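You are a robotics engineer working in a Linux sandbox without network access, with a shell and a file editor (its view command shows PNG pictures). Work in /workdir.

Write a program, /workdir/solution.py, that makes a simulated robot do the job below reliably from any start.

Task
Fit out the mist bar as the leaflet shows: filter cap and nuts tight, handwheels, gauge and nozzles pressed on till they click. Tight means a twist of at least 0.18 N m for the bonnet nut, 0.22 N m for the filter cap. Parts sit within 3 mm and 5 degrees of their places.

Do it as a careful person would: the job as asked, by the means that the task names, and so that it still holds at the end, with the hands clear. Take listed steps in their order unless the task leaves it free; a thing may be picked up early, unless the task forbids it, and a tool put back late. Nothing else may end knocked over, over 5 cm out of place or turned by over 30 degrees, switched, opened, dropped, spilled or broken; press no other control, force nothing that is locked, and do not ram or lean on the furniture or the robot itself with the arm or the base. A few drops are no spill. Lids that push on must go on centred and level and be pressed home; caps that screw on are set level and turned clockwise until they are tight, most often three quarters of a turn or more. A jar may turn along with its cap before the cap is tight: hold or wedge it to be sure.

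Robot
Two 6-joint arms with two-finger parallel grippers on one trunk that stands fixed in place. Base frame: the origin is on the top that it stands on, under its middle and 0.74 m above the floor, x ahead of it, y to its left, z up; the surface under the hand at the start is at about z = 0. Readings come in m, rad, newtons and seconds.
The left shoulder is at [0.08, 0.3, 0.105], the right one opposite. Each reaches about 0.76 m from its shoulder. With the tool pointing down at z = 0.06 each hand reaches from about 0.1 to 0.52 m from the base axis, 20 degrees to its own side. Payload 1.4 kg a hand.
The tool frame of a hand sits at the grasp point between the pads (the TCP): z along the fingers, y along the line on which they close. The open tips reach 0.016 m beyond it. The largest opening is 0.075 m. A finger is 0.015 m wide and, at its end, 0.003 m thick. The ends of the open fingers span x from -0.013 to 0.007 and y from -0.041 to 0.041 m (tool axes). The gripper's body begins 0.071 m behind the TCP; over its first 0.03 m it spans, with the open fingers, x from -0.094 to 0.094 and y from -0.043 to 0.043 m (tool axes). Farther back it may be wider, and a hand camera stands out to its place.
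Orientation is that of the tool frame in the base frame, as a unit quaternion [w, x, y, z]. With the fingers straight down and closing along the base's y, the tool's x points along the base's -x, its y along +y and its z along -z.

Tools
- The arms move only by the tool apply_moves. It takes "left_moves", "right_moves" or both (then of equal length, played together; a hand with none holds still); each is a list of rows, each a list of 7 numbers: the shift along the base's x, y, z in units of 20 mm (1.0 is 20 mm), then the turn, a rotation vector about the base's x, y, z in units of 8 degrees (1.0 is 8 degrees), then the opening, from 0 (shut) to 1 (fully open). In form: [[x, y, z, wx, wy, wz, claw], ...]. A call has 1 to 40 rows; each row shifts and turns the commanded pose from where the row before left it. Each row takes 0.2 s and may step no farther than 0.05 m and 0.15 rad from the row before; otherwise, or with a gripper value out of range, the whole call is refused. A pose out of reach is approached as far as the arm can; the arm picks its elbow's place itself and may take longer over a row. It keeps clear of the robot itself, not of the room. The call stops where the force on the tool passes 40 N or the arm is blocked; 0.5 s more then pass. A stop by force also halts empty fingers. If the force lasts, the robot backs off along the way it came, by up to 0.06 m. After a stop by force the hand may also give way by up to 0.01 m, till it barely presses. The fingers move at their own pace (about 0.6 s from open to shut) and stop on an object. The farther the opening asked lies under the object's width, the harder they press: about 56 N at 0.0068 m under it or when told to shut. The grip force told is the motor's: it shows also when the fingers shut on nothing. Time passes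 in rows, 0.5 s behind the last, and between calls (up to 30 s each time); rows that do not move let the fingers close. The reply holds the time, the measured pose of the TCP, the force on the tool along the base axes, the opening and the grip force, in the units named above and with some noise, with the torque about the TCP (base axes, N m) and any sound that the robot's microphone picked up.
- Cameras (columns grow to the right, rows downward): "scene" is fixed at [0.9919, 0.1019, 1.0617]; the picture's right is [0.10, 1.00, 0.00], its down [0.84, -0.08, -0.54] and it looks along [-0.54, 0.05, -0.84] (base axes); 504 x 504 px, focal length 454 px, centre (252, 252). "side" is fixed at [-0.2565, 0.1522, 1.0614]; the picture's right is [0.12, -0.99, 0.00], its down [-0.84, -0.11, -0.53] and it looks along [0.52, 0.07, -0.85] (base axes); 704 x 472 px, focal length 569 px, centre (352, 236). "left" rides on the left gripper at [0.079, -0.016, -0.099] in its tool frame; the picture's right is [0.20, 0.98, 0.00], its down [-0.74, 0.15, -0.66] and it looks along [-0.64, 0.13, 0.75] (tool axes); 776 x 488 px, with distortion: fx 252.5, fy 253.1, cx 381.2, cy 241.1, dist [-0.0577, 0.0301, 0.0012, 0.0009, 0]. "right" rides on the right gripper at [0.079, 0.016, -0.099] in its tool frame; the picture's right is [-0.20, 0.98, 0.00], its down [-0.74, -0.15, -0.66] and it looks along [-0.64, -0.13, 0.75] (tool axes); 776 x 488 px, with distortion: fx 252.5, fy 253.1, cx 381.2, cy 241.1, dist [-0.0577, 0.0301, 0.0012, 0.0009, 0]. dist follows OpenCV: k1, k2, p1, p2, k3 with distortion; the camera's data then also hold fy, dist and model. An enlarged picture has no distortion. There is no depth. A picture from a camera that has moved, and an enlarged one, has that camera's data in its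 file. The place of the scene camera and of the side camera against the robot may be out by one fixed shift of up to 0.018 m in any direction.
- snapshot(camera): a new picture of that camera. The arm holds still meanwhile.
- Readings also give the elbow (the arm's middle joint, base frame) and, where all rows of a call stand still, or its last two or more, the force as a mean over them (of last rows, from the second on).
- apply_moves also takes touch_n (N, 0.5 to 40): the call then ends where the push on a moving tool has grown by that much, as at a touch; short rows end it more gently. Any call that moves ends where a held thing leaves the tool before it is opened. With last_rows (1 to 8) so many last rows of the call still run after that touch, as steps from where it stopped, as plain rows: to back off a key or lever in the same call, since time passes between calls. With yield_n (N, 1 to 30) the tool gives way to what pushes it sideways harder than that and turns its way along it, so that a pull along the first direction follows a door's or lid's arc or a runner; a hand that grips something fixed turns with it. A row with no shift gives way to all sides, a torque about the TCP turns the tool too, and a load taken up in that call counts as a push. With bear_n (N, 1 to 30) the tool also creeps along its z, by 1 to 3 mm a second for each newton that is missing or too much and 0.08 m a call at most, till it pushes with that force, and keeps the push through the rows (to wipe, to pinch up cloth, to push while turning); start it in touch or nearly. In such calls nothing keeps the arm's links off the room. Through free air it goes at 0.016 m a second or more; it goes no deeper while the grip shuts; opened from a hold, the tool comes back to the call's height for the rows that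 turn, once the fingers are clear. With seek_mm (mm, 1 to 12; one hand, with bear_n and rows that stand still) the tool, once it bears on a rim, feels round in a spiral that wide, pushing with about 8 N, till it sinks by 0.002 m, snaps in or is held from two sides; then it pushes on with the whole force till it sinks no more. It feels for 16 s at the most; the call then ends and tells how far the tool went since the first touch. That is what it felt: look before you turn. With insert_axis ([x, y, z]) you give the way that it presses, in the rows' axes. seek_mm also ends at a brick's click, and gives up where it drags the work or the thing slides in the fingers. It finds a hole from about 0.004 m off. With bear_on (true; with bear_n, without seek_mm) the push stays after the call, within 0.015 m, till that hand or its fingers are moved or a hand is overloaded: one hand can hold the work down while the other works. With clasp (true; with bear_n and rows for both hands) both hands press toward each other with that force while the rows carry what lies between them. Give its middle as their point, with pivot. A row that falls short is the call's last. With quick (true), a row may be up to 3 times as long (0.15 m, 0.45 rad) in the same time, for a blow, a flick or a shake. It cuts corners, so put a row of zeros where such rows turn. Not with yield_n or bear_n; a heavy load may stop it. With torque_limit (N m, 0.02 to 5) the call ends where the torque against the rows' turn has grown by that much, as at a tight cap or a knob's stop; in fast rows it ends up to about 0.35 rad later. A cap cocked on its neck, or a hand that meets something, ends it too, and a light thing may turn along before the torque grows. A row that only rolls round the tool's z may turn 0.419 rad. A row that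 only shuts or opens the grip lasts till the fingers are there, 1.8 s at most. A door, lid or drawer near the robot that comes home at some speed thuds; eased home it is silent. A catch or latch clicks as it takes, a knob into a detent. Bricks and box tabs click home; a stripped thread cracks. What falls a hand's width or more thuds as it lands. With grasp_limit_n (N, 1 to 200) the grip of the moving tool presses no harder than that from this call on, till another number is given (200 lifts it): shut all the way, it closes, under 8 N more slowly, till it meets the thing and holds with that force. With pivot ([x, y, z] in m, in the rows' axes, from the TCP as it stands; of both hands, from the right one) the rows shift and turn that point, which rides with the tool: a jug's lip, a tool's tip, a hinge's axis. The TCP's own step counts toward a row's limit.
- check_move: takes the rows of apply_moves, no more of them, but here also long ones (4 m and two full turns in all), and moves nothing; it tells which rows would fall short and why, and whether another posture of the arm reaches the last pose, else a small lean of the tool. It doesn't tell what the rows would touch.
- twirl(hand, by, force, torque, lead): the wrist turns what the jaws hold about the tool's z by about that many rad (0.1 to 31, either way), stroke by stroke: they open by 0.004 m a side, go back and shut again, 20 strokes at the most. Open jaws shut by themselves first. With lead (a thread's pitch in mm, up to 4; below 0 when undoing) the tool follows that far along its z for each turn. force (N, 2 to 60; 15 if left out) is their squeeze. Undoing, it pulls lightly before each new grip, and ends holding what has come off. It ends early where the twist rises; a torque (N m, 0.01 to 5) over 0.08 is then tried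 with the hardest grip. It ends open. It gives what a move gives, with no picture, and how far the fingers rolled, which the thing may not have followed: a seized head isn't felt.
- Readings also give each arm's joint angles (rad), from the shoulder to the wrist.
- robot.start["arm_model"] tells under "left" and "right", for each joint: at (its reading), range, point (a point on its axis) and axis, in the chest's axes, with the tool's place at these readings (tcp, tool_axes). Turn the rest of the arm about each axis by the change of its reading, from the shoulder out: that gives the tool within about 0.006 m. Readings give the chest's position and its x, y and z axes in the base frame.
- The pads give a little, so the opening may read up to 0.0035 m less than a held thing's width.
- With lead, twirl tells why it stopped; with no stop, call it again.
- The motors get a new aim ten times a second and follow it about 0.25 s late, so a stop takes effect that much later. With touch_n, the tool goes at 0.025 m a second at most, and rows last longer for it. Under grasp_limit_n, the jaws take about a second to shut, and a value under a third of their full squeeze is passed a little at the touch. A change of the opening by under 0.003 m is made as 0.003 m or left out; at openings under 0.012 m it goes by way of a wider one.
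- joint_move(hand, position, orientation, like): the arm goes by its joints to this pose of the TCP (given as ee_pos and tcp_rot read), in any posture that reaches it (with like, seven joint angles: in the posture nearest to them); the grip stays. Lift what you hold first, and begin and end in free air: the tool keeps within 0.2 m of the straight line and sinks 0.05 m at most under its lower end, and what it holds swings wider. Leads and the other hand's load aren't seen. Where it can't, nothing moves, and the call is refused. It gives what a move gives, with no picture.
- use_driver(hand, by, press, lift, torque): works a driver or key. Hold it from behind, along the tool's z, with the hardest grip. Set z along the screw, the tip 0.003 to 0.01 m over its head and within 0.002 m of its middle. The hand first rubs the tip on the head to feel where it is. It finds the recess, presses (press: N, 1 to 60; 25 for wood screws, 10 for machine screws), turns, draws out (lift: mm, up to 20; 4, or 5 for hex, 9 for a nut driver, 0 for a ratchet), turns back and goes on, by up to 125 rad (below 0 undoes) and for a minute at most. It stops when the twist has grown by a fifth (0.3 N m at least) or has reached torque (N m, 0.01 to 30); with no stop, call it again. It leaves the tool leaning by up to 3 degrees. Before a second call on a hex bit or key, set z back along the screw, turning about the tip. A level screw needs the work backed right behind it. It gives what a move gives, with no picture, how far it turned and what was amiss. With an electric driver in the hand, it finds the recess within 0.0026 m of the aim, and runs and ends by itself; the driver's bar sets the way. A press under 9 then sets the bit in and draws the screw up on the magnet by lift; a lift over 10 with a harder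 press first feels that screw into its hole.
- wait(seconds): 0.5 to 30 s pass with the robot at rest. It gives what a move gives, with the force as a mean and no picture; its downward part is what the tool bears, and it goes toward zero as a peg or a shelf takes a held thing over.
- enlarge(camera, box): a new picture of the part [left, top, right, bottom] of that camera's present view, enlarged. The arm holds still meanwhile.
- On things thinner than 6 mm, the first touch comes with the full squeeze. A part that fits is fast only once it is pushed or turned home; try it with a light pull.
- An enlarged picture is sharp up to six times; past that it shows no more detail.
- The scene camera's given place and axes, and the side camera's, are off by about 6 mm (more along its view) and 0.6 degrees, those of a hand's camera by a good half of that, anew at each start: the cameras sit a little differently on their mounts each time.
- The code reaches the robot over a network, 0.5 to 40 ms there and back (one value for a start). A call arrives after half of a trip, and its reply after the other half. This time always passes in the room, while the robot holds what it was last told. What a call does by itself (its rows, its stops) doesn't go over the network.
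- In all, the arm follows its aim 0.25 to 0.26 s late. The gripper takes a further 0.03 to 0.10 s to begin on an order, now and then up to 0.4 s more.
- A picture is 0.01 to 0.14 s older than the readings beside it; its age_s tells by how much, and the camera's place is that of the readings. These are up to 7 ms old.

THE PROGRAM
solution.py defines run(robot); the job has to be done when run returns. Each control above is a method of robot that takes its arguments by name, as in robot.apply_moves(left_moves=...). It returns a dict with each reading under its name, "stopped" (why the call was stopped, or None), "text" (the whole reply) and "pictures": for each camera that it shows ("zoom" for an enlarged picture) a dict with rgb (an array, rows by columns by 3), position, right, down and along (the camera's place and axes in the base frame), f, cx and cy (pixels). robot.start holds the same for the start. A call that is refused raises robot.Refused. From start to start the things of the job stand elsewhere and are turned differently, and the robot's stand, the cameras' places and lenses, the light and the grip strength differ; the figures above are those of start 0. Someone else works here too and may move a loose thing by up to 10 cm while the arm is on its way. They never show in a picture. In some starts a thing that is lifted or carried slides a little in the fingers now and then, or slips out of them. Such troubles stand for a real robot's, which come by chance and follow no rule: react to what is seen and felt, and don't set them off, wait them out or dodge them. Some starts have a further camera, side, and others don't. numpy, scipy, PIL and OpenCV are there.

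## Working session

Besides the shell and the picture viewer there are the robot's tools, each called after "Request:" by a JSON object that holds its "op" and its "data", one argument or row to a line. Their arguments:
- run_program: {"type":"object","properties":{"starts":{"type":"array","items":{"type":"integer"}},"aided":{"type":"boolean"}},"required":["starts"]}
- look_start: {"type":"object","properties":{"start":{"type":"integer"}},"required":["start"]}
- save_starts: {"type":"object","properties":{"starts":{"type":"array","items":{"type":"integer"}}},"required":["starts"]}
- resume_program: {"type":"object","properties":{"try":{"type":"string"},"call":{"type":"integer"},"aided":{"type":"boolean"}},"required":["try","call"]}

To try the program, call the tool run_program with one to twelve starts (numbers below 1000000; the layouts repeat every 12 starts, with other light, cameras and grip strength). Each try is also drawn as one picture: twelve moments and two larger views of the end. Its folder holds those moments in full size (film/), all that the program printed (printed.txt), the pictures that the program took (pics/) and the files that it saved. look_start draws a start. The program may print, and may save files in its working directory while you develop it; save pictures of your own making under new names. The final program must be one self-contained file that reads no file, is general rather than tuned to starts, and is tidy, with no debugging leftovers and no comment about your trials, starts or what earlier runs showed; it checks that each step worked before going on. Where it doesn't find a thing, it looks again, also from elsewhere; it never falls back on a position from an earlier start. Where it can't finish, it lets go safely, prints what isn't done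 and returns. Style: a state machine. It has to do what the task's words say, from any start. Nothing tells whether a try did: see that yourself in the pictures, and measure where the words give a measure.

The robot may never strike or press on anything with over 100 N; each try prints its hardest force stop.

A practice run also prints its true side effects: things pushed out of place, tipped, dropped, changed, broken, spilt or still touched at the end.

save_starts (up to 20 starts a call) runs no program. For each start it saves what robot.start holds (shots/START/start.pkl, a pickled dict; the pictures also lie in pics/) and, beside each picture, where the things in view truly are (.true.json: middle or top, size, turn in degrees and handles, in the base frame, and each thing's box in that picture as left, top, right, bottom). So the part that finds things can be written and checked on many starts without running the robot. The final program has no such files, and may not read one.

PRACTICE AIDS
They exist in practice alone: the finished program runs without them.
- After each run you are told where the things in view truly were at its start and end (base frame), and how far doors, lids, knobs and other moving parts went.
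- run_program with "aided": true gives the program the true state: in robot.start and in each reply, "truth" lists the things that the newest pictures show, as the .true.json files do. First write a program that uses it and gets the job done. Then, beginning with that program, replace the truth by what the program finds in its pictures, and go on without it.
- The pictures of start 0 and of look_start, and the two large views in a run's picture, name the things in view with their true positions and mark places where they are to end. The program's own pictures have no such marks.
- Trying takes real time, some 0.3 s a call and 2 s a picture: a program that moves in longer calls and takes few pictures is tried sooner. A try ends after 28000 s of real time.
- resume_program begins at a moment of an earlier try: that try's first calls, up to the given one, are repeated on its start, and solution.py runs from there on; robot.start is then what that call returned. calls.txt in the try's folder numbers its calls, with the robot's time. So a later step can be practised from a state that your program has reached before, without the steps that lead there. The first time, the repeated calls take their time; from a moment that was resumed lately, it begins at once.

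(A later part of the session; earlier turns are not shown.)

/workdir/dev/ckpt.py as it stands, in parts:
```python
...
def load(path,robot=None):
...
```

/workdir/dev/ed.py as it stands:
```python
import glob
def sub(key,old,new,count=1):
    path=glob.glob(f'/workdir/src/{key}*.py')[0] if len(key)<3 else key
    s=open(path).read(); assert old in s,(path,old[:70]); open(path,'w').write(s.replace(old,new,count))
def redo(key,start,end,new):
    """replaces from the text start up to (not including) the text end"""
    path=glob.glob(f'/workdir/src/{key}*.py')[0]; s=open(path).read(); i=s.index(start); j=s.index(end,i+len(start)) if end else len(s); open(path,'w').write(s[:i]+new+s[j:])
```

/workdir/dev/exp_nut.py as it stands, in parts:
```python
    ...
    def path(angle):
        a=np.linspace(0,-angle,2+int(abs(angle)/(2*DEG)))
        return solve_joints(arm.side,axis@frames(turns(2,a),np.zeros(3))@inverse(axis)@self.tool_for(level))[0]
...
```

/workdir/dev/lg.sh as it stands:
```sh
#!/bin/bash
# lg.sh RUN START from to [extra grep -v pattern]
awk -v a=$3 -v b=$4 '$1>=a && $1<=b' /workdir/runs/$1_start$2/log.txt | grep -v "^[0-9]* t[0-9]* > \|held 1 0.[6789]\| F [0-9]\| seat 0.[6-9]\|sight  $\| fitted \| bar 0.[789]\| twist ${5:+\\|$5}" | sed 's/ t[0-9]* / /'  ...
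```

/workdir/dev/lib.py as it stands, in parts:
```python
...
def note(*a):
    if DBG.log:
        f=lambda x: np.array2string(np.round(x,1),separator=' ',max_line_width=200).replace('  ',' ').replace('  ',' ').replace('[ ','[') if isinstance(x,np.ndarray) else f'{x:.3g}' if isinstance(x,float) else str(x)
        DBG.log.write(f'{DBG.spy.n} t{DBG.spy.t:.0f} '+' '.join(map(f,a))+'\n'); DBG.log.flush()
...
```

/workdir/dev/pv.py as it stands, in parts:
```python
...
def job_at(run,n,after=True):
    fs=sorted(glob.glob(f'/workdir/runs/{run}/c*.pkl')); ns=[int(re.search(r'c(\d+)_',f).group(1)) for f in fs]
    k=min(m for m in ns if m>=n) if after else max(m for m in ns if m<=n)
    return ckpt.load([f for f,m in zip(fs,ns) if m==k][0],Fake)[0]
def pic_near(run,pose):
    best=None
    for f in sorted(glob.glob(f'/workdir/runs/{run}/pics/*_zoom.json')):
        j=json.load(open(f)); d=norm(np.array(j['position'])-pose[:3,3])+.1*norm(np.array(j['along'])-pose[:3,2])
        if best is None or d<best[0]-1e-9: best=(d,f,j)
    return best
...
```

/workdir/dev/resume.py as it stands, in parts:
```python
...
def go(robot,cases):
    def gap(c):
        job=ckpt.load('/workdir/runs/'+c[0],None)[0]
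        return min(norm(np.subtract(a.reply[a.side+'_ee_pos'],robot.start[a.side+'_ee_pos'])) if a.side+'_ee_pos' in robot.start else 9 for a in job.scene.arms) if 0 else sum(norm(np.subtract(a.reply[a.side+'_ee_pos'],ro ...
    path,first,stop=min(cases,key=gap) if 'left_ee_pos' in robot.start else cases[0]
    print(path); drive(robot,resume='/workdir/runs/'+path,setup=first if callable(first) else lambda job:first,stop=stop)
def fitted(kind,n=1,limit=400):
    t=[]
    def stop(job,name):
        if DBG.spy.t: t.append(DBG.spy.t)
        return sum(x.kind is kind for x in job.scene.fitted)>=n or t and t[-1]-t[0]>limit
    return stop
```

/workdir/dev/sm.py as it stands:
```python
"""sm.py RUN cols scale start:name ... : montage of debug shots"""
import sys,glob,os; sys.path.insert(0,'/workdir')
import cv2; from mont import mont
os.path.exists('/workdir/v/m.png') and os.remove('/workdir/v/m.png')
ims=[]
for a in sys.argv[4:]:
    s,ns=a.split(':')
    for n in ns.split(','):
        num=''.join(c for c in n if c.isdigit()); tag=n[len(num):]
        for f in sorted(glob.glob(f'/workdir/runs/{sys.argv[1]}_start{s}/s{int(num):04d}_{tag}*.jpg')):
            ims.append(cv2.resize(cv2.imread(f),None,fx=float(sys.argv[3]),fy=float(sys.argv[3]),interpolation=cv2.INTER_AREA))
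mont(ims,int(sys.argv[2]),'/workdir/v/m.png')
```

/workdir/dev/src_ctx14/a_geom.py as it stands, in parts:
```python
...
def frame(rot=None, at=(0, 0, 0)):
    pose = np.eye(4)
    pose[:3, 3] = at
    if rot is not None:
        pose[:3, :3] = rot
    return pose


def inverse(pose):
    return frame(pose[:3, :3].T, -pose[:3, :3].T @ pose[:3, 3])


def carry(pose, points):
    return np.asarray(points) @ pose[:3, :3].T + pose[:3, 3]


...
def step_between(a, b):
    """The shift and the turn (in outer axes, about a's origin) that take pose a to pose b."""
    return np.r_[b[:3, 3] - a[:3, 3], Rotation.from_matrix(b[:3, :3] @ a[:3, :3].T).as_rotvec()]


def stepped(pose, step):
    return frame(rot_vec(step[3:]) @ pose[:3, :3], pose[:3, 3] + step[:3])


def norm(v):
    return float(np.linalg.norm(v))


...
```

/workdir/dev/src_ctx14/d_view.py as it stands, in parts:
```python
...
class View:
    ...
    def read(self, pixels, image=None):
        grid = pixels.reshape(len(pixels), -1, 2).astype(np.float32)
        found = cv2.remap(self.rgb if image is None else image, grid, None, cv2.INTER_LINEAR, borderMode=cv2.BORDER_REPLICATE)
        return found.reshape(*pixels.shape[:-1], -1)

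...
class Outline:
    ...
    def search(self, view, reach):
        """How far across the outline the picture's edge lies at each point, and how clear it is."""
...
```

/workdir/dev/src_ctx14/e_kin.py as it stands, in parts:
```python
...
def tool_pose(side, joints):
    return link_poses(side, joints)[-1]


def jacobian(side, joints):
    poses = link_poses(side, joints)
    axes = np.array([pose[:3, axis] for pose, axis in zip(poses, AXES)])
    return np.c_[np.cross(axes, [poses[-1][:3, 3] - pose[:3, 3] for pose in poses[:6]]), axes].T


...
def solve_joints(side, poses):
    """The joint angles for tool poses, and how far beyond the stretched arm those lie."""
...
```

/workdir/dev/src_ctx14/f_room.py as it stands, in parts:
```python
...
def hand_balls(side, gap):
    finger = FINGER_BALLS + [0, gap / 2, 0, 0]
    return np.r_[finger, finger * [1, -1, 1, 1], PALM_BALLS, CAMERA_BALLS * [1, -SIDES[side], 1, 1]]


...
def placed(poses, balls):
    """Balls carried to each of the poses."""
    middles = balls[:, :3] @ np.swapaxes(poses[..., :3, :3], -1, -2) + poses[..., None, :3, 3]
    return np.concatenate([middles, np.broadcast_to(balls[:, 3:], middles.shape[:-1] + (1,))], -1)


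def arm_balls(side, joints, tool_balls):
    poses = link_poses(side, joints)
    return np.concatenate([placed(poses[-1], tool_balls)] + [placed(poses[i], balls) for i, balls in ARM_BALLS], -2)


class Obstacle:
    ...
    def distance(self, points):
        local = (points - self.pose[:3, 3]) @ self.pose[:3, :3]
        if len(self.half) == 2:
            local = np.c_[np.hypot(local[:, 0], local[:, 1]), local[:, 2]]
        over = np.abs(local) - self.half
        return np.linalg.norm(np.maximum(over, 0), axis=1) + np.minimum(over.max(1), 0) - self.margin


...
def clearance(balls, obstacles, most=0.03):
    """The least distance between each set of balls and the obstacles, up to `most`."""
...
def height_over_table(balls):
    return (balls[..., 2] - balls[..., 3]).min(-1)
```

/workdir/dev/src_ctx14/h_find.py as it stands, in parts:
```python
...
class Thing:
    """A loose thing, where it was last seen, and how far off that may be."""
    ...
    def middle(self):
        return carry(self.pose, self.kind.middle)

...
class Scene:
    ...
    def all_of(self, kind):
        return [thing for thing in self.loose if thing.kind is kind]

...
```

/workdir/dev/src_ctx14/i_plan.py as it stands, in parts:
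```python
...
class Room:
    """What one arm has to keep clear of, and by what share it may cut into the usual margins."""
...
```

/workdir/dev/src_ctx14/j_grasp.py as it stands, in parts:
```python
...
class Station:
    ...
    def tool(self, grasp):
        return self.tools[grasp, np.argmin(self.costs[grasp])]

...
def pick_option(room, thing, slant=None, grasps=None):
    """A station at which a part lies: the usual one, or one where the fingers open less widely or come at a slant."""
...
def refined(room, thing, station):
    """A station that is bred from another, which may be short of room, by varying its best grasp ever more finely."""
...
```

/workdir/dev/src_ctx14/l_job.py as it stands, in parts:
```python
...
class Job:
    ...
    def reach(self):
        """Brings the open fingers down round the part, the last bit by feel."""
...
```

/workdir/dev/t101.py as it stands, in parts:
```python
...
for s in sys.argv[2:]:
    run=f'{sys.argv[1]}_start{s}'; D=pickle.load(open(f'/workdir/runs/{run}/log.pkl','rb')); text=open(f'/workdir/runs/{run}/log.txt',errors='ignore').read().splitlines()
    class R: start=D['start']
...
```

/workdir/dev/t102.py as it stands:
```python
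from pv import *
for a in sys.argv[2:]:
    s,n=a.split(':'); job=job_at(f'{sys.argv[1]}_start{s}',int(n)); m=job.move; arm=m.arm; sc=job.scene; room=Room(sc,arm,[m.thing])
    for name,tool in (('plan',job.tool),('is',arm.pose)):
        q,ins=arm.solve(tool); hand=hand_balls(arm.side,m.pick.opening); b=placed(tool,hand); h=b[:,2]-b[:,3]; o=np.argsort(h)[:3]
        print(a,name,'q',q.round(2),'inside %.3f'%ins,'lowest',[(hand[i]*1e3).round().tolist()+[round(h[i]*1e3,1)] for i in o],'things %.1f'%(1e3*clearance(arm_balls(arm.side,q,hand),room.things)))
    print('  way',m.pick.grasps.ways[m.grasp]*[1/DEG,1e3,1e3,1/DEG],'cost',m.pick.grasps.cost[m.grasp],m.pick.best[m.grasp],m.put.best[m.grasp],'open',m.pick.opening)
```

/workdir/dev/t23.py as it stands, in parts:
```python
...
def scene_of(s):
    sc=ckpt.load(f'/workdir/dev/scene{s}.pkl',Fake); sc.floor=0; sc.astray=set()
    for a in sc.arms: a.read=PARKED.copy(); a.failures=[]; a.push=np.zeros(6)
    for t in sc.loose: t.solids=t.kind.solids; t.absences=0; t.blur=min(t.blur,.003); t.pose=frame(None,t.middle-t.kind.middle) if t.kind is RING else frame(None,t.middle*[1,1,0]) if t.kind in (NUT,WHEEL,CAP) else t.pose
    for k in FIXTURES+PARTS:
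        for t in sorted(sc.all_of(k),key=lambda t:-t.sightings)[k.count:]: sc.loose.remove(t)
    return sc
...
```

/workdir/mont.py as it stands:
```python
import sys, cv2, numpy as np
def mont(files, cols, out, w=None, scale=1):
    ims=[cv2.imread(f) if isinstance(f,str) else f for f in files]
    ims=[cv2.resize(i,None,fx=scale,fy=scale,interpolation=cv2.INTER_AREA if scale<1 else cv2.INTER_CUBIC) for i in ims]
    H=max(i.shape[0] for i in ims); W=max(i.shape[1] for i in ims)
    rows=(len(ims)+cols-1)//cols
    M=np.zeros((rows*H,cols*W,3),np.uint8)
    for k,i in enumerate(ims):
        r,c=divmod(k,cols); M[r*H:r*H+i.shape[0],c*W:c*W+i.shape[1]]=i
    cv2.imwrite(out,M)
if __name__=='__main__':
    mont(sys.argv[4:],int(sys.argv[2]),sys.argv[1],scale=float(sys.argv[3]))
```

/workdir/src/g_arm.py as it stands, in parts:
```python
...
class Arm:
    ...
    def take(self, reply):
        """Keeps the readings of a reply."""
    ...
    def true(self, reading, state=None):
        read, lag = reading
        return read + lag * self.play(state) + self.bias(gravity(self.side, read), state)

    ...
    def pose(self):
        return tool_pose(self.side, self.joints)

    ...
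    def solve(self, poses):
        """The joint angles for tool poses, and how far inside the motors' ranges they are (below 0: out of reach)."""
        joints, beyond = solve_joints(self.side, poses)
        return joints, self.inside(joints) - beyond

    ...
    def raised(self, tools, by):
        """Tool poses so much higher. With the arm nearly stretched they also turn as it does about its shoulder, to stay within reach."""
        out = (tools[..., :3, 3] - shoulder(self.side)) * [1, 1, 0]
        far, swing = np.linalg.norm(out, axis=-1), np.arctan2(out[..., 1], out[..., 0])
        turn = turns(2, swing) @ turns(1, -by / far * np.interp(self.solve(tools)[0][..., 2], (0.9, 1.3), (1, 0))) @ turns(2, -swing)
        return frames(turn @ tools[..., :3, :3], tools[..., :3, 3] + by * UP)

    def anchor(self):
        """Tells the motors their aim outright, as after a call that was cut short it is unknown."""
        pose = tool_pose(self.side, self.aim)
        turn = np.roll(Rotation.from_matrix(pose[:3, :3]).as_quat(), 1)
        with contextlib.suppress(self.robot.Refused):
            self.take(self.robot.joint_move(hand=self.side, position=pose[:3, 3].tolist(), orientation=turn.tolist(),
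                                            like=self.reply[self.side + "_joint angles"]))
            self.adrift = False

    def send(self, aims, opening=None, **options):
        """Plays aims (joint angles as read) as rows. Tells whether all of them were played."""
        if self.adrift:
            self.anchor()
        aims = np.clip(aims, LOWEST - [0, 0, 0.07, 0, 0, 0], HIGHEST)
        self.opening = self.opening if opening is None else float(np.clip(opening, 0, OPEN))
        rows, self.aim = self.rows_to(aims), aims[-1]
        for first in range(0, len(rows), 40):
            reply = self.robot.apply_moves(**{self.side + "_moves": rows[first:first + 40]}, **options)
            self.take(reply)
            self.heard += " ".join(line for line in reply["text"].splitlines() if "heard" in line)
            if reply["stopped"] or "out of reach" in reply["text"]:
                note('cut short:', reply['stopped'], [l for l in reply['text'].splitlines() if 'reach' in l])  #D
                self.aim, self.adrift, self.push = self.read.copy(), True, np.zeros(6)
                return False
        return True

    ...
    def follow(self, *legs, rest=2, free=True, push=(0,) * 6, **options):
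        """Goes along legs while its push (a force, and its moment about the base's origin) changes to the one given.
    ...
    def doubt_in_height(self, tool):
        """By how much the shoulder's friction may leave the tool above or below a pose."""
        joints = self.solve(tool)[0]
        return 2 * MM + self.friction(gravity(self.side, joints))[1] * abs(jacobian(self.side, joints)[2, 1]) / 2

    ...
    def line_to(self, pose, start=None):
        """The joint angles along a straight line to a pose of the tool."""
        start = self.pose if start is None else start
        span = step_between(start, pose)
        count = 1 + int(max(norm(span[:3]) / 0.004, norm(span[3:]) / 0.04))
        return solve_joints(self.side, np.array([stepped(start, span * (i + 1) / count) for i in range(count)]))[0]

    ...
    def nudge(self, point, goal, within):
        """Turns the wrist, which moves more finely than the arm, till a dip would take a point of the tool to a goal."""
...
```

```bash
cd /workdir && cat >> dev/t102.py <<'EOF'
    lf=sc.all_of(LEAFLET)[0]; b=placed(inverse(lf.pose)@arm.pose,hand); print('  leaflet blur',lf.blur,'camera in leaflet',(b[-1]*1e3).round(1),'part',(carry(inverse(lf.pose),m.thing.middle)*1e3).round())
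    B=arm_balls(arm.side,arm.joints,hand); d=np.array([[o.distance(B[:,:3])-B[:,3]] for o in room.things])[:,0]; i,j=np.unravel_index(np.argmin(d),d.shape); print('  nearest',j,len(hand),(carry(inverse(lf.pose),B[j,:3])*1e3).round(),B[j,3],room.things[i].half,room.things[i].margin)
EOF
cd dev && python t102.py 041 29:503 29:522 | grep -v "plan\| is \|way"; python sm.py 041 2 1 29:493pick,517pick; python - <<'EOF'
import json
for s in (5,):
    T=json.load(open(sorted(__import__('glob').glob(f'/workdir/shots/{s}/pics/*scene.true.json'))[0]))
    for t in (T if isinstance(T,list) else T['things']):
        if 'leaf' in t['name'] or 'cartr' in t['name']: print(t)
EOF
```

```text
  leaflet blur 0.0062578978105609145 camera in leaflet [208.6 -15.8  22.5  16. ] part [335.  55.  29.]
  nearest 175 176 [209. -16.  23.] 0.016 [0.208 0.002 0.149] 0.005754738686336549
  leaflet blur 0.0062578978105609145 camera in leaflet [204.3 -13.7  28.1  16. ] part [330.  59.  29.]
  nearest 175 176 [204. -14.  28.] 0.016 [0.208 0.002 0.149] 0.005754738686336549
{'name': 'valve cartridge', 'centre': [0.827, -0.26, 0.029], 'size': [0.023, 0.023, 0.058], 'yaw': -66.0, 'tilt': 0, 'foot_top_z': [0.0, 0.058], 'box': [410, 291, 423, 310]}
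{'name': 'valve cartridge', 'centre': [0.784, -0.233, 0.029], 'size': [0.023, 0.023, 0.058], 'yaw': -40.0, 'tilt': 0, 'foot_top_z': [0.0, 0.058], 'box': [391, 280, 402, 299]}
{'name': 'valve cartridge', 'centre': [0.622, -0.259, 0.029], 'size': [0.023, 0.023, 0.058], 'yaw': 180.0, 'tilt': 0, 'foot_top_z': [0.0, 0.058], 'box': [322, 284, 332, 303]}
{'name': 'valve cartridge', 'centre': [0.58, -0.438, 0.029], 'size': [0.023, 0.023, 0.058], 'yaw': -50.0, 'tilt': 0, 'foot_top_z': [0.0, 0.058], 'box': [302, 351, 313, 370]}
```

View /workdir/v/m.png

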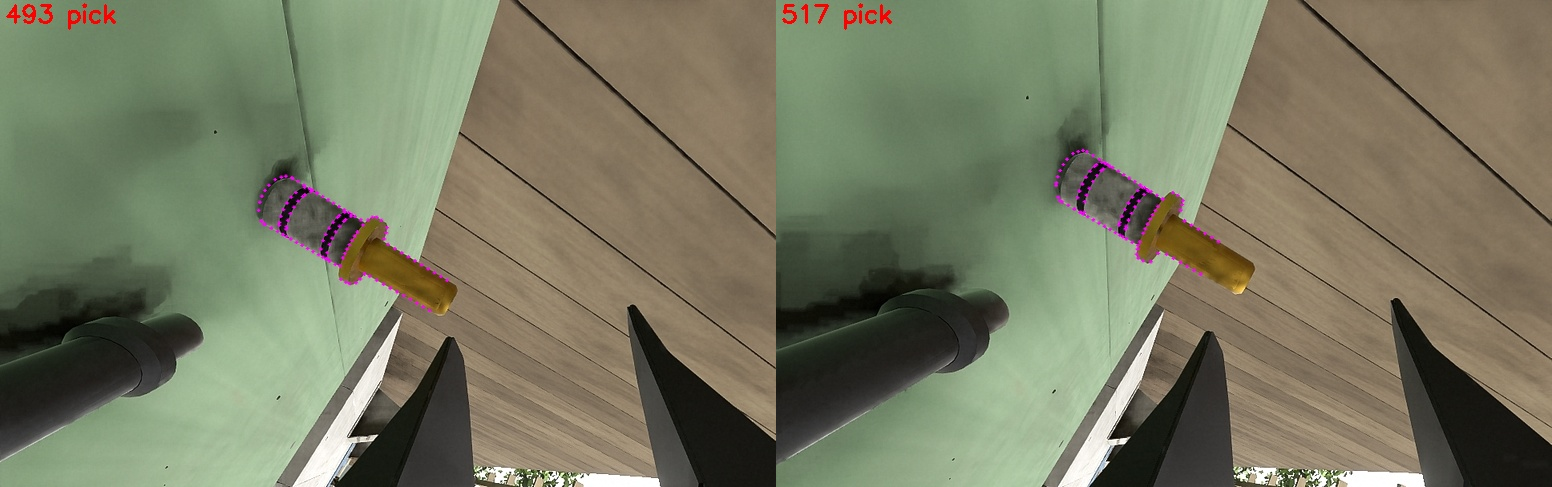

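```bash
cd /workdir && cat > dev/t103.py <<'EOF'
from pv import *
job=job_at('041_start29',483); sc=job.scene; arm=sc.arms[1]
th=max(sc.all_of(CARTRIDGE),key=lambda t:t.middle[0]); all_=list(sc.loose)
near=[t for t in all_ if t is not th and t.kind in PARTS and norm(t.middle-th.middle)<.3]
print([(t.kind.name,(t.middle*1e3).round(),round(t.blur*1e3,1)) for t in near])
def report(tag):
    loose=Room(sc,arm,[th],2.0)
    for group in (np.arange(12,61,12)*DEG,-np.arange(12,61,12)*DEG):
        start=min((pick_option(loose,th,s) for s in group),key=lambda s:s.least)
        if not np.isfinite(start.least): print(tag,'none'); continue
        st=refined(Room(sc,arm,[th]),th,start); g=np.argmin(st.best+st.grasps.cost); tool=st.tool(g); q,ins=arm.solve(tool); hand=hand_balls(arm.side,st.opening)
        print(tag,'skew %.0f least %.1f'%(st.skew/DEG,st.least),(st.grasps.ways[g]*[1/DEG,1e3,1e3,1/DEG]).round(1),'q',q.round(2),'inside %.3f table %.1f things %.1f'%(ins,1e3*height_over_table(placed(tool,hand)),1e3*clearance(arm_balls(arm.side,q,hand),Room(sc,arm,[th]).things)),flush=True)
report('all')
sc.loose=[t for t in all_ if t not in near]; report('no parts')
sc.loose=[t for t in all_ if t.kind is not LEAFLET]+[Thing(LEAFLET,frame(None,(3,3,0)))]; report('no leaflet')
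sc.loose=[th,Thing(LEAFLET,frame(None,(3,3,0)))]; report('nothing')
EOF
cd dev && python t103.py
```

```text
[('orange nozzle', array([ 750., -296.,    9.]), np.float64(2.0))]
all skew 44 least 23.2 [79.  55.6 12.4 -4.8] q [-0.07  1.43  0.45 -0.17 -0.29  0.74] inside 0.044 table 7.5 things -1.2
all skew -60 least 24.6 [-28.3  53.6  11.2  -4.5] q [ 0.05  1.37  0.45  0.21 -0.16 -1.92] inside 0.040 table 7.1 things 0.2
no parts skew 44 least 23.2 [79.  55.6 12.4 -4.8] q [-0.07  1.43  0.45 -0.17 -0.29  0.74] inside 0.044 table 7.5 things -1.2
no parts skew -60 least 22.6 [-27.1  51.1  11.6  -3.8] q [ 0.04  1.38  0.45  0.22 -0.2  -1.93] inside 0.034 table 6.0 things 2.0
no leaflet skew 36 least 9.8 [73.  51.4 10.7  5.5] q [ 0.02  1.35  0.53 -0.07  0.1   0.68] inside 0.120 table 7.2 things 11.0
no leaflet skew -60 least 19.6 [49.7 54.9 10.9  9.1] q [ 0.05  1.36  0.48  0.07 -0.16 -1.21] inside 0.064 table 14.0 things 5.1
nothing skew 40 least 9.3 [71.3 45.4 10.8 -1.1] q [ 0.04  1.35  0.55 -0.08  0.19  0.77] inside 0.140 table 7.2 things 30.0
nothing skew -52 least 12.3 [63.  50.  10.8 -3.7] q [ 0.04  1.34  0.55 -0.03 -0.2  -1.03] inside 0.140 table 7.1 things 30.0
```

```bash
cd /workdir && ls runs | grep -E "start(5|17|29)$" | tr '\n' ' '; cat > dev/t104.py <<'EOF'
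from pv import *
scs=[('scene5',scene_of(5))]
for run in sorted(glob.glob('/workdir/runs/0[34]*_start17')+glob.glob('/workdir/runs/0[34]*_start29')+glob.glob('/workdir/runs/03*_start5')):
    fs=sorted(glob.glob(run+'/c*_aim.pkl'))
    for f in fs[:1]+fs[4:8]:
        try: scs.append((f[14:],ckpt.load(f,Fake)[0].scene))
        except Exception as e: print(f,e)
for name,sc in scs:
    lf=sc.all_of(LEAFLET)[0]; cs=sorted(sc.all_of(CARTRIDGE),key=lambda t:-t.middle[0])[:2]
    print(name,'blur %.1f'%(lf.blur*1e3),(carry(inverse(sc.bar),lf.pose[:3,3])*1e3).round(),'%.1f'%(step_between(sc.bar,lf.pose)[5]/DEG),[(carry(inverse(lf.pose),c.middle)*1e3).round()[:2] for c in cs])
EOF
cd dev && python t104.py; grep -a -E "MOVE cartridge \[8|MISSED|^[0-9]+ t[0-9]+ +(down|gap|near|dip) " ../runs/04[0]_start17/log.txt ../runs/039_start17/log.txt ../runs/038_start17/log.txt 2>/dev/null | cut -c1-170 | head -30
```

```text
013_start5 033_start17 035_start5 037_start17 038_start5 041_start29 scene5 blur 2.0 [ 53. 195.  -1.] 1.0 [array([323.,  44.]), array([271.,  38.])]
041_start29/c0082_aim.pkl blur 6.3 [ 47. 192.  -0.] -0.6 [array([330.,  61.]), array([281.,  50.])]
041_start29/c0235_aim.pkl blur 6.3 [ 46. 192.  -0.] -0.4 [array([330.,  61.]), array([281.,  50.])]
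041_start29/c0345_aim.pkl blur 6.3 [ 45. 193.  -0.] -0.4 [array([330.,  61.]), array([281.,  50.])]
041_start29/c0385_aim.pkl blur 6.3 [ 45. 193.  -0.] -0.4 [array([330.,  61.]), array([281.,  50.])]
041_start29/c0427_aim.pkl blur 6.3 [ 45. 193.  -0.] -0.4 [array([330.,  61.]), array([282.,  47.])]
```

```bash
cd /workdir && python - <<'EOF'
import sys; sys.path.insert(0,'dev')
from ed import *
redo('l','''    def reach(self):''','''    def reach_ring''','''    def reach(self):
        """Brings the open fingers down round the part, the last bit by feel or, if they come from the side, by the wrist."""
        arm, goal, lying = self.move.arm, carry(self.tool, TIP), self.move.thing.lying
        above, near = arm.raised(self.tool, 0.8 * RISE), arm.raised(self.tool, arm.doubt_in_height(self.tool))
        arm.follow((arm.line_to(above), 0.012), (arm.line_to(near, above), 0.008))
        note('near', (carry(arm.pose, TIP) - goal) * 1e3, 'for', (near - self.tool)[2, 3] * 1e3)  #D
        arm.nudge(TIP, goal, 1.2 * MM)
        arm.dip(TIP, carry(arm.pose, TIP)[2] - goal[2] + 1.5 * MM * lying)
        note('down', (carry(arm.pose, TIP) - goal) * 1e3, step_between(self.tool, arm.pose)[3:] / DEG)  #D
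        if self.tool[2, 2] > -0.55 and not lying:
            arm.nudge(TIP, goal, 0.8 * MM, dip=False)
            note('wrist', (carry(arm.pose, TIP) - goal) * 1e3, step_between(self.tool, arm.pose)[3:] / DEG)  #D
        return self.grasp if carry(arm.pose, TIP)[2] - goal[2] < (2.5 if self.move.pick.skew and not lying else 7.5) * MM else self.missed

''')
redo('g','''    def nudge(self''','''            if misses[-1] < within or''','''    def nudge(self, point, goal, within, dip=True):
        """Turns the wrist, which moves more finely than the arm, till a dip would take a point of the tool to a goal,
        or without one till the point is as near to the goal as the wrist can take it."""
        misses = [np.inf] * 2
        for _ in range(6):
            slopes, miss = self.slopes(point)[:, [1, 3, 4]] * [dip, 1, 1], goal - carry(self.pose, point)
            turn = np.linalg.solve(slopes.T @ slopes + 0.01 ** 2 * np.eye(3), slopes.T @ miss)[1:]
            misses.append(norm(miss - slopes[:, 0] * miss[2] / slopes[2, 0] if dip else slopes[:, 1:] @ turn))
''')
EOF
cat dev/resume.py; cat > solution.py <<'EOF'
import sys; sys.path.insert(0,'/workdir/dev')
from resume import *
def play(v,name):
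    def f(job):
        job.scene.calibration.state[[19,36]]=v; return name
    return f
def run(robot): go(robot,[('041_start29/c0483_choose.pkl', play(.0006,'choose'), fitted(CARTRIDGE,4,330))])
EOF
```

```text
"""go(robot,[(checkpoint, first state or None, stop)...]): picks the checkpoint whose readings match robot.start"""
from drive import *
def go(robot,cases):
    def gap(c):
        job=ckpt.load('/workdir/runs/'+c[0],None)[0]
        return min(norm(np.subtract(a.reply[a.side+'_ee_pos'],robot.start[a.side+'_ee_pos'])) if a.side+'_ee_pos' in robot.start else 9 for a in job.scene.arms) if 0 else sum(norm(np.subtract(a.reply[a.side+'_ee_pos'],robot.start[a.side+'_ee_pos'])) for a in job.scene.arms if a.side+'_ee_pos' in robot.start)
    path,first,stop=min(cases,key=gap) if 'left_ee_pos' in robot.start else cases[0]
    print(path); drive(robot,resume='/workdir/runs/'+path,setup=first if callable(first) else lambda job:first,stop=stop)
def fitted(kind,n=1,limit=400):
    t=[]
    def stop(job,name):
        if DBG.spy.t: t.append(DBG.spy.t)
        return sum(x.kind is kind for x in job.scene.fitted)>=n or t and t[-1]-t[0]>limit
    return stop
```

Request:
{"op": "resume_program", "data": {
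  "try": "041_start29",
  "call": 483,
  "aided": true
}}

```text
start 29: the program ran to its end; ended at 1251 s after 168 calls; force stops 0; side effects: mb nut2 is still touched; picture: runs/042_start29/film.png
truly, at the start (base frame, m): valve cartridge middle [0.827, -0.26, 0.029], turned -66.0 degrees; valve cartridge middle [0.784, -0.233, 0.029], turned -40.0 degrees; valve cartridge middle [0.622, -0.259, 0.029], turned 180.0 degrees; valve cartridge middle [0.58, -0.438, 0.029], turned -50.0 degrees; filter screen middle [0.364, 0.257, 0.031], turned 72.0 degrees; sealing ring middle [0.175, 0.059, 0.031], turned -45.0 degrees; bonnet nut middle [0.31, -0.515, 0.008], turned 113.0 degrees; red handwheel middle [0.204, -0.199, 0.008], turned 28.0 degrees; blue mist nozzle middle [0.397, -0.565, 0.009], turned -48.0 degrees; bonnet nut middle [0.364, -0.368, 0.008], turned 94.0 degrees; red handwheel middle [0.341, -0.277, 0.008], turned -55.0 degrees; orange mist nozzle middle [0.75, -0.285, 0.009], turned -4.0 degrees; bonnet nut middle [0.405, -0.311, 0.008], turned 47.0 degrees; red handwheel middle [0.261, -0.239, 0.008], turned -106.0 degrees; orange mist nozzle middle [0.652, -0.519, 0.009], turned 55.0 degrees; bonnet nut middle [0.42, -0.471, 0.008], turned 13.0 degrees
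truly, at the end (base frame, m): valve cartridge middle [0.848, -0.231, 0.012], turned -44.0 degrees; valve cartridge middle [0.432, -0.22, 0.07], turned 35.0 degrees; valve cartridge middle [0.481, -0.269, 0.07], turned -120.0 degrees; valve cartridge middle [0.53, -0.319, 0.07], turned -10.0 degrees; filter screen middle [0.287, -0.075, 0.071], turned -67.0 degrees; sealing ring middle [0.287, -0.073, 0.069], turned 117.0 degrees; bonnet nut middle [0.31, -0.515, 0.008], turned 113.0 degrees; red handwheel middle [0.204, -0.199, 0.008], turned 28.0 degrees; blue mist nozzle middle [0.397, -0.565, 0.009], turned -48.0 degrees; bonnet nut middle [0.53, -0.318, 0.067], turned 127.0 degrees; red handwheel middle [0.341, -0.277, 0.008], turned -55.0 degrees; orange mist nozzle middle [0.751, -0.283, 0.009], turned 73.0 degrees; bonnet nut middle [0.405, -0.311, 0.008], turned 47.0 degrees; red handwheel middle [0.261, -0.239, 0.008], turned -106.0 degrees; orange mist nozzle middle [0.652, -0.519, 0.009], turned 55.0 degrees; bonnet nut middle [0.42, -0.471, 0.008], turned 13.0 degrees
041_start29/c0483_choose.pkl
```

```bash
cd /workdir && dev/lg.sh 042 29 483 540 | cut -c1-150
```

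```text
483 MOVE cartridge [826.1 -271.4 29.1] right tilt 79 h [0. 0. 55.6] skew 44.3 cost 31.2 table [495.4 -596.4 7.9]
487 again cartridge 1.45 0.739 0.757 [-0.7 2.7 -1.2]
487 seen [-0.6 2.9 -0.1] slip [-0. -0. -1.1] arm off [-0.2 -1.9 8.4 -5.8 -23.5 2.1]
488 near [-0.4 -0.7 10.3] for 15.3
491    dip 10.3 left 2.37 gave 3.96 calls 3 lead 0.551
492 down [1. -0.8 10. ] [-0.1 -1.1 0. ]
494 wrist [-0.8 -1.3 11.6] [0. 1.2 -0.3]
494 MISSED
497 again cartridge 1.45 0.758 0.551 [-0.1 -0.4 -1.9]
497 again cartridge 1.35 0.758 0.551 [-0.1 -0.4 -1.9]
497 again cartridge 1.25 0.757 0.551 [-0.1 -0.4 -1.8]
497 MOVE cartridge [825.3 -269. 29. ] right tilt -27.8 h [0. 0. 54.2] skew -60 cost 29.4 table [525.9 -489.3 0. ]
501 again cartridge 1.45 0.961 0.746 [1.4 -0.6 -0.8]
501 seen [1. -1.2 -0.1] slip [0. 0. -0.8] arm off [-1.9 0.3 -7.5 -4.6 20.1 -1.7]
502 near [1.5 0. 13.1] for 15.3
503    dip 13.1 left -9.2 gave -24.3 calls 1 lead 0.939
504 down [-0.1 0.3 -8.3] [0. -0.1 -0. ]
509 wrist [1.8 0.5 -5.4] [-0.1 -1.4 -0.4]
510 gap 0 width 11.8 force 39.6 [-0.1 -0. -0. -0. 0.2 -0. ]
510 MISSED
513 again cartridge 1.45 0 -0.448 [0. 0. 0.]
513 again cartridge 1.35 0 0.187 [12. 16.5 0. ]
513 again cartridge 1.25 0 0.0416 [9.5 12.4 -0.3]
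513 again cartridge 1.25 0 0.185 [10.4 14.6 -0.6]
513 again cartridge 1.25 0 0.11 [9.8 13.3 4.5]
513 again cartridge 1.25 0 0.0927 [14.8 18.3 -1. ]
513 again cartridge 1.25 0 0.107 [12.5 17.4 0.6]
513 again cartridge 1.25 0 -0.0269 [12.5 12.7 1.6]
513 again cartridge 0 0 0.138 [10.8 15.2 0. ]
513 NOT THERE
519 no move for cartridge [array([ 845.3212, -239.3308,   11.6351])]
522 no move for cartridge [array([ 845.3212, -239.3308,   11.6351])]
525 no move for cartridge [array([ 845.3212, -239.3308,   11.6351])]
528 no move for cartridge [array([ 845.3212, -239.3308,   11.6351])]
530 no move for cartridge [array([ 845.3212, -239.3308,   11.6351])]
534 no move for cartridge [array([ 845.3212, -239.3308,   11.6351])]
538 no move for cartridge [array([ 845.3212, -239.3308,   11.6351])]
```

```bash
cd /workdir && cat > dev/t105.py <<'EOF'
"""t105.py RUN from to: aims (from the rows) against readings"""
from pv import *
run,a,b=sys.argv[1],int(sys.argv[2]),int(sys.argv[3]); D=pickle.load(open(f'/workdir/runs/{run}/log.pkl','rb'))
job=job_at(run,a,after=False); arm=job.move.arm; pose=tool_pose(arm.side,arm.aim); n0=max(int(re.search(r'c(\d+)_',f).group(1)) for f in glob.glob(f'/workdir/runs/{run}/c*.pkl') if int(re.search(r'c(\d+)_',f).group(1))<=a)
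for e in D['log']:
    if not n0<e['n']<=b: continue
    k=e['args']
    if e['name']=='joint_move' and k['hand']==arm.side: pose=frame(Rotation.from_quat(np.roll(k['orientation'],-1)).as_matrix(),k['position']); print(e['n'],'joint_move')
    if arm.side+'_moves' in k and e['name']=='apply_moves':
        qs=[]
        for r in k[arm.side+'_moves']: pose=stepped(pose,np.array(r[:6])*np.repeat([.02,8*DEG],3)); qs.append(solve_joints(arm.side,pose)[0])
        arm.take(e['r']); q=qs[-1]; t=[l for l in e['r']['text'].splitlines() if 'reach' in l or 'short' in l]
        print(e['n'],len(qs),'aim',(q[1:4]*1e3).round(),'min q3 %.0f'%(1e3*min(x[2] for x in qs)),'read',(arm.read[1:4]*1e3).round(),'aim-read',((q-arm.read)*1e3).round(),'z %.1f cmd %.1f'%(e['r'][arm.side+'_ee_pos'][2]*1e3,pose[2,3]*1e3),t)
EOF
cd dev && python t105.py 042_start29 483 511
```

```text
484 joint_move
485 3 aim [ 335. 1340. 1194.] min q3 1340 read [ 336. 1345. 1189.] aim-read [ 0. -1. -5.  4. -0.  0.] z 143.7 cmd 145.3 []
486 29 aim [1356.  498. -203.] min q3 480 read [1330.  543. -237.] aim-read [ -2.  25. -45.  34.  -0.   4.] z 104.1 cmd 99.7 []
488 12 aim [1398.  470. -187.] min q3 453 read [1405.  476. -187.] aim-read [ 1. -7. -6. -0.  1. -1.] z 70.5 cmd 78.4 []
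489 2 aim [1432.  470. -187.] min q3 470 read [1408.  478. -187.] aim-read [ 1. 24. -8. -0.  1. -1.] z 67.2 cmd 53.2 []
490 2 aim [1436.  470. -187.] min q3 470 read [1417.  475. -187.] aim-read [ 0. 20. -4. -0.  0. -1.] z 62.6 cmd 50.2 []
491 2 aim [1439.  470. -187.] min q3 470 read [1421.  468. -187.] aim-read [-0. 18.  3. -0.  0. -1.] z 62.7 cmd 48.4 []
492 1 aim [1419.  470. -187.] min q3 470 read [1426.  440. -176.] aim-read [  1.  -7.  31. -11.   1.  -1.] z 70.1 cmd 63.0 []
493 4 aim [1424.  438. -148.] min q3 438 read [1426.  423. -139.] aim-read [ -0.  -2.  14. -10.  -0.   0.] z 69.4 cmd 66.4 []
494 4 aim [1424.  421. -111.] min q3 421 read [1426.  396.  -94.] aim-read [ -1.  -2.  25. -17.  -2.   0.] z 72.3 cmd 65.7 []
495 3 aim [1424.  421. -111.] min q3 421 read [1426.  396.  -94.] aim-read [ -1.  -2.  25. -17.  -2.  -0.] z 72.4 cmd 65.7 []
496 7 aim [1374.  428. -115.] min q3 420 read [1338.  466. -141.] aim-read [ -0.  36. -38.  26.  -1.   2.] z 113.7 cmd 99.7 []
498 joint_move
499 3 aim [1374.  428. -115.] min q3 428 read [1339.  464. -140.] aim-read [  0.  36. -36.  25.  -1.   2.] z 114.2 cmd 99.7 []
500 35 aim [1300.  472.  211.] min q3 455 read [1302.  494.  206.] aim-read [  2.  -1. -21.   6.   2.  -5.] z 92.7 cmd 102.8 []
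502 8 aim [1339.  459.  203.] min q3 442 read [1376.  396.  239.] aim-read [ -1. -37.  64. -36.  -2.  -1.] z 76.9 cmd 82.2 []
503 3 aim [1404.  459.  203.] min q3 459 read [1372.  476.  175.] aim-read [  0.  32. -17.  28.  -1.  -1.] z 56.3 cmd 34.5 []
504 1 aim [1370.  459.  203.] min q3 459 read [1370.  475.  175.] aim-read [  0.  -1. -16.  28.   1.  -1.] z 57.6 cmd 59.5 []
505 4 aim [1368.  473.  144.] min q3 473 read [1371.  479.  142.] aim-read [-1. -2. -6.  2. -3.  0.] z 62.9 cmd 67.3 []
506 4 aim [1369.  477.  137.] min q3 477 read [1371.  480.  141.] aim-read [ 0. -2. -3. -4.  3. -0.] z 63.1 cmd 66.6 []
507 4 aim [1369.  478.  136.] min q3 478 read [1371.  471.  141.] aim-read [-1. -2.  7. -5.  2. -0.] z 67.0 cmd 66.7 []
508 4 aim [1369.  469.  153.] min q3 469 read [1371.  473.  143.] aim-read [-1. -2. -4. 10. -3.  0.] z 65.5 cmd 66.8 []
509 4 aim [1369.  471.  150.] min q3 471 read [1368.  490.  140.] aim-read [ -0.   1. -19.  10.   2.  -1.] z 59.8 cmd 66.2 []
510 3 aim [1369.  471.  150.] min q3 471 read [1368.  492.  140.] aim-read [  0.   1. -20.  11.   2.  -1.] z 59.8 cmd 66.2 []
511 3 aim [1369.  471.  150.] min q3 471 read [1368.  492.  140.] aim-read [  1.   1. -20.  11.   2.  -1.] z 59.8 cmd 66.2 []
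```

```bash
cd /workdir && python - <<'EOF'
import sys; sys.path.insert(0,'dev')
from ed import *
sub('dev/t105.py',''''z %.1f cmd %.1f'%(e['r'][arm.side+'_ee_pos'][2]*1e3,pose[2,3]*1e3),t)''',''''felt',(-jacobian(arm.side,arm.read).T@arm.wrench/STIFFNESS*1e3).round()[1:4],'z %.1f'%(e['r'][arm.side+'_ee_pos'][2]*1e3),t)''')
sub('dev/t105.py',"((q-arm.read)*1e3).round(),","((q-arm.read)*1e3).round()[1:4],")
EOF
cd dev && python t105.py 042_start29 483 511; python t105.py 041_start29 440 456
```

```text
484 joint_move
485 3 aim [ 335. 1340. 1194.] min q3 1340 read [ 336. 1345. 1189.] aim-read [-1. -5.  4.] felt [ -3.  -7. -36.] z 143.7 []
486 29 aim [1356.  498. -203.] min q3 480 read [1330.  543. -237.] aim-read [ 25. -45.  34.] felt [ 8. 11. 54.] z 104.1 []
488 12 aim [1398.  470. -187.] min q3 453 read [1405.  476. -187.] aim-read [-7. -6. -0.] felt [-8.  1. 22.] z 70.5 []
489 2 aim [1432.  470. -187.] min q3 470 read [1408.  478. -187.] aim-read [24. -8. -0.] felt [  8.  -4. -42.] z 67.2 []
490 2 aim [1436.  470. -187.] min q3 470 read [1417.  475. -187.] aim-read [20. -4. -0.] felt [ 11.  -2. -37.] z 62.6 []
491 2 aim [1439.  470. -187.] min q3 470 read [1421.  468. -187.] aim-read [18.  3. -0.] felt [  6.  -5. -47.] z 62.7 []
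492 1 aim [1419.  470. -187.] min q3 470 read [1426.  440. -176.] aim-read [ -7.  31. -11.] felt [  5.  -1. -18.] z 70.1 []
493 4 aim [1424.  438. -148.] min q3 438 read [1426.  423. -139.] aim-read [ -2.  14. -10.] felt [ 7.  6. 27.] z 69.4 []
494 4 aim [1424.  421. -111.] min q3 421 read [1426.  396.  -94.] aim-read [ -2.  25. -17.] felt [ 10.   3. -11.] z 72.3 []
495 3 aim [1424.  421. -111.] min q3 421 read [1426.  396.  -94.] aim-read [ -2.  25. -17.] felt [  3.  -3. -34.] z 72.4 []
496 7 aim [1374.  428. -115.] min q3 420 read [1338.  466. -141.] aim-read [ 36. -38.  26.] felt [  5.  -4. -42.] z 113.7 []
498 joint_move
499 3 aim [1374.  428. -115.] min q3 428 read [1339.  464. -140.] aim-read [ 36. -36.  25.] felt [2. 1. 2.] z 114.2 []
500 35 aim [1300.  472.  211.] min q3 455 read [1302.  494.  206.] aim-read [ -1. -21.   6.] felt [-4.  3. 37.] z 92.7 []
502 8 aim [1339.  459.  203.] min q3 442 read [1376.  396.  239.] aim-read [-37.  64. -36.] felt [ 2.  5. 41.] z 76.9 []
503 3 aim [1404.  459.  203.] min q3 459 read [1372.  476.  175.] aim-read [ 32. -17.  28.] felt [23. 15. 38.] z 56.3 []
504 1 aim [1370.  459.  203.] min q3 459 read [1370.  475.  175.] aim-read [ -1. -16.  28.] felt [-4.  5. 49.] z 57.6 []
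505 4 aim [1368.  473.  144.] min q3 473 read [1371.  479.  142.] aim-read [-2. -6.  2.] felt [ -4.  -4. -26.] z 62.9 []
506 4 aim [1369.  477.  137.] min q3 477 read [1371.  480.  141.] aim-read [-2. -3. -4.] felt [-12. -13. -73.] z 63.1 []
507 4 aim [1369.  478.  136.] min q3 478 read [1371.  471.  141.] aim-read [-2.  7. -5.] felt [ 6.  5. 19.] z 67.0 []
508 4 aim [1369.  469.  153.] min q3 469 read [1371.  473.  143.] aim-read [-2. -4. 10.] felt [ 0.  2. 14.] z 65.5 []
509 4 aim [1369.  471.  150.] min q3 471 read [1368.  490.  140.] aim-read [  1. -19.  10.] felt [-7.  2. 30.] z 59.8 []
510 3 aim [1369.  471.  150.] min q3 471 read [1368.  492.  140.] aim-read [  1. -20.  11.] felt [-4.  5. 53.] z 59.8 []
511 3 aim [1369.  471.  150.] min q3 471 read [1368.  492.  140.] aim-read [  1. -20.  11.] felt [ -2.  -2. -15.] z 59.8 []
437 11 aim [ 355. 1987. -199.] min q3 1980 read [ 359. 2000. -195.] aim-read [ -4. -13.  -4.] felt [-11. -16. -59.] z 67.0 []
438 2 aim [ 380. 1987. -199.] min q3 1987 read [ 360. 2001. -195.] aim-read [ 20. -14.  -4.] felt [ -0. -10. -48.] z 66.5 []
439 2 aim [ 386. 1987. -199.] min q3 1987 read [ 369. 2000. -195.] aim-read [ 18. -13.  -4.] felt [  2. -17. -71.] z 62.9 []
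440 2 aim [ 393. 1987. -199.] min q3 1987 read [ 370. 1999. -195.] aim-read [ 23. -12.  -4.] felt [   2.  -24. -111.] z 62.9 []
441 2 aim [ 399. 1987. -199.] min q3 1987 read [ 372. 1997. -195.] aim-read [ 27. -10.  -4.] felt [  9. -16. -85.] z 62.8 []
442 1 aim [ 370. 1987. -199.] min q3 1987 read [ 371. 1996. -195.] aim-read [ -1. -10.  -4.] felt [ -6. -11. -40.] z 63.4 []
443 2 aim [ 369. 1994. -197.] min q3 1994 read [ 370. 1997. -197.] aim-read [-2. -3. -0.] felt [ 3.  6. 22.] z 63.4 []
444 3 aim [ 369. 1994. -197.] min q3 1994 read [ 370. 1997. -197.] aim-read [-2. -3. -1.] felt [ 3.  8. 30.] z 63.4 []
445 10 aim [ 304. 1926.  -65.] min q3 1909 read [ 304. 1932.  -66.] aim-read [ 0. -7.  1.] felt [-3.  2.  8.] z 98.5 []
447 joint_move
448 3 aim [ 304. 1926.  -65.] min q3 1926 read [ 304. 1932.  -66.] aim-read [-0. -7.  1.] felt [ -3.  -5. -21.] z 98.2 []
449 28 aim [ 851.  745. 1286.] min q3 729 read [ 856.  727. 1295.] aim-read [-5. 18. -8.] felt [ -28.  -39. -258.] z 92.2 []
451 12 aim [ 938.  688. 1315.] min q3 672 read [ 947.  682. 1321.] aim-read [-9.  6. -6.] felt [ 7. 10. 76.] z 60.4 []
452 2 aim [ 972.  688. 1315.] min q3 688 read [ 948.  683. 1320.] aim-read [24.  5. -5.] felt [17. 13. 41.] z 59.8 []
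453 2 aim [ 978.  688. 1315.] min q3 688 read [ 953.  684. 1320.] aim-read [26.  4. -5.] felt [ 12.   4. -23.] z 57.0 []
454 2 aim [ 985.  688. 1315.] min q3 688 read [ 953.  696. 1316.] aim-read [32. -8. -1.] felt [  8.  -1. -65.] z 53.7 []
455 2 aim [ 987.  688. 1315.] min q3 688 read [ 956.  696. 1316.] aim-read [31. -8. -1.] felt [15. 10. 12.] z 52.2 []
456 1 aim [ 954.  688. 1315.] min q3 688 read [ 956.  696. 1316.] aim-read [-1. -8. -1.] felt [ -13.  -19. -137.] z 52.7 []
```

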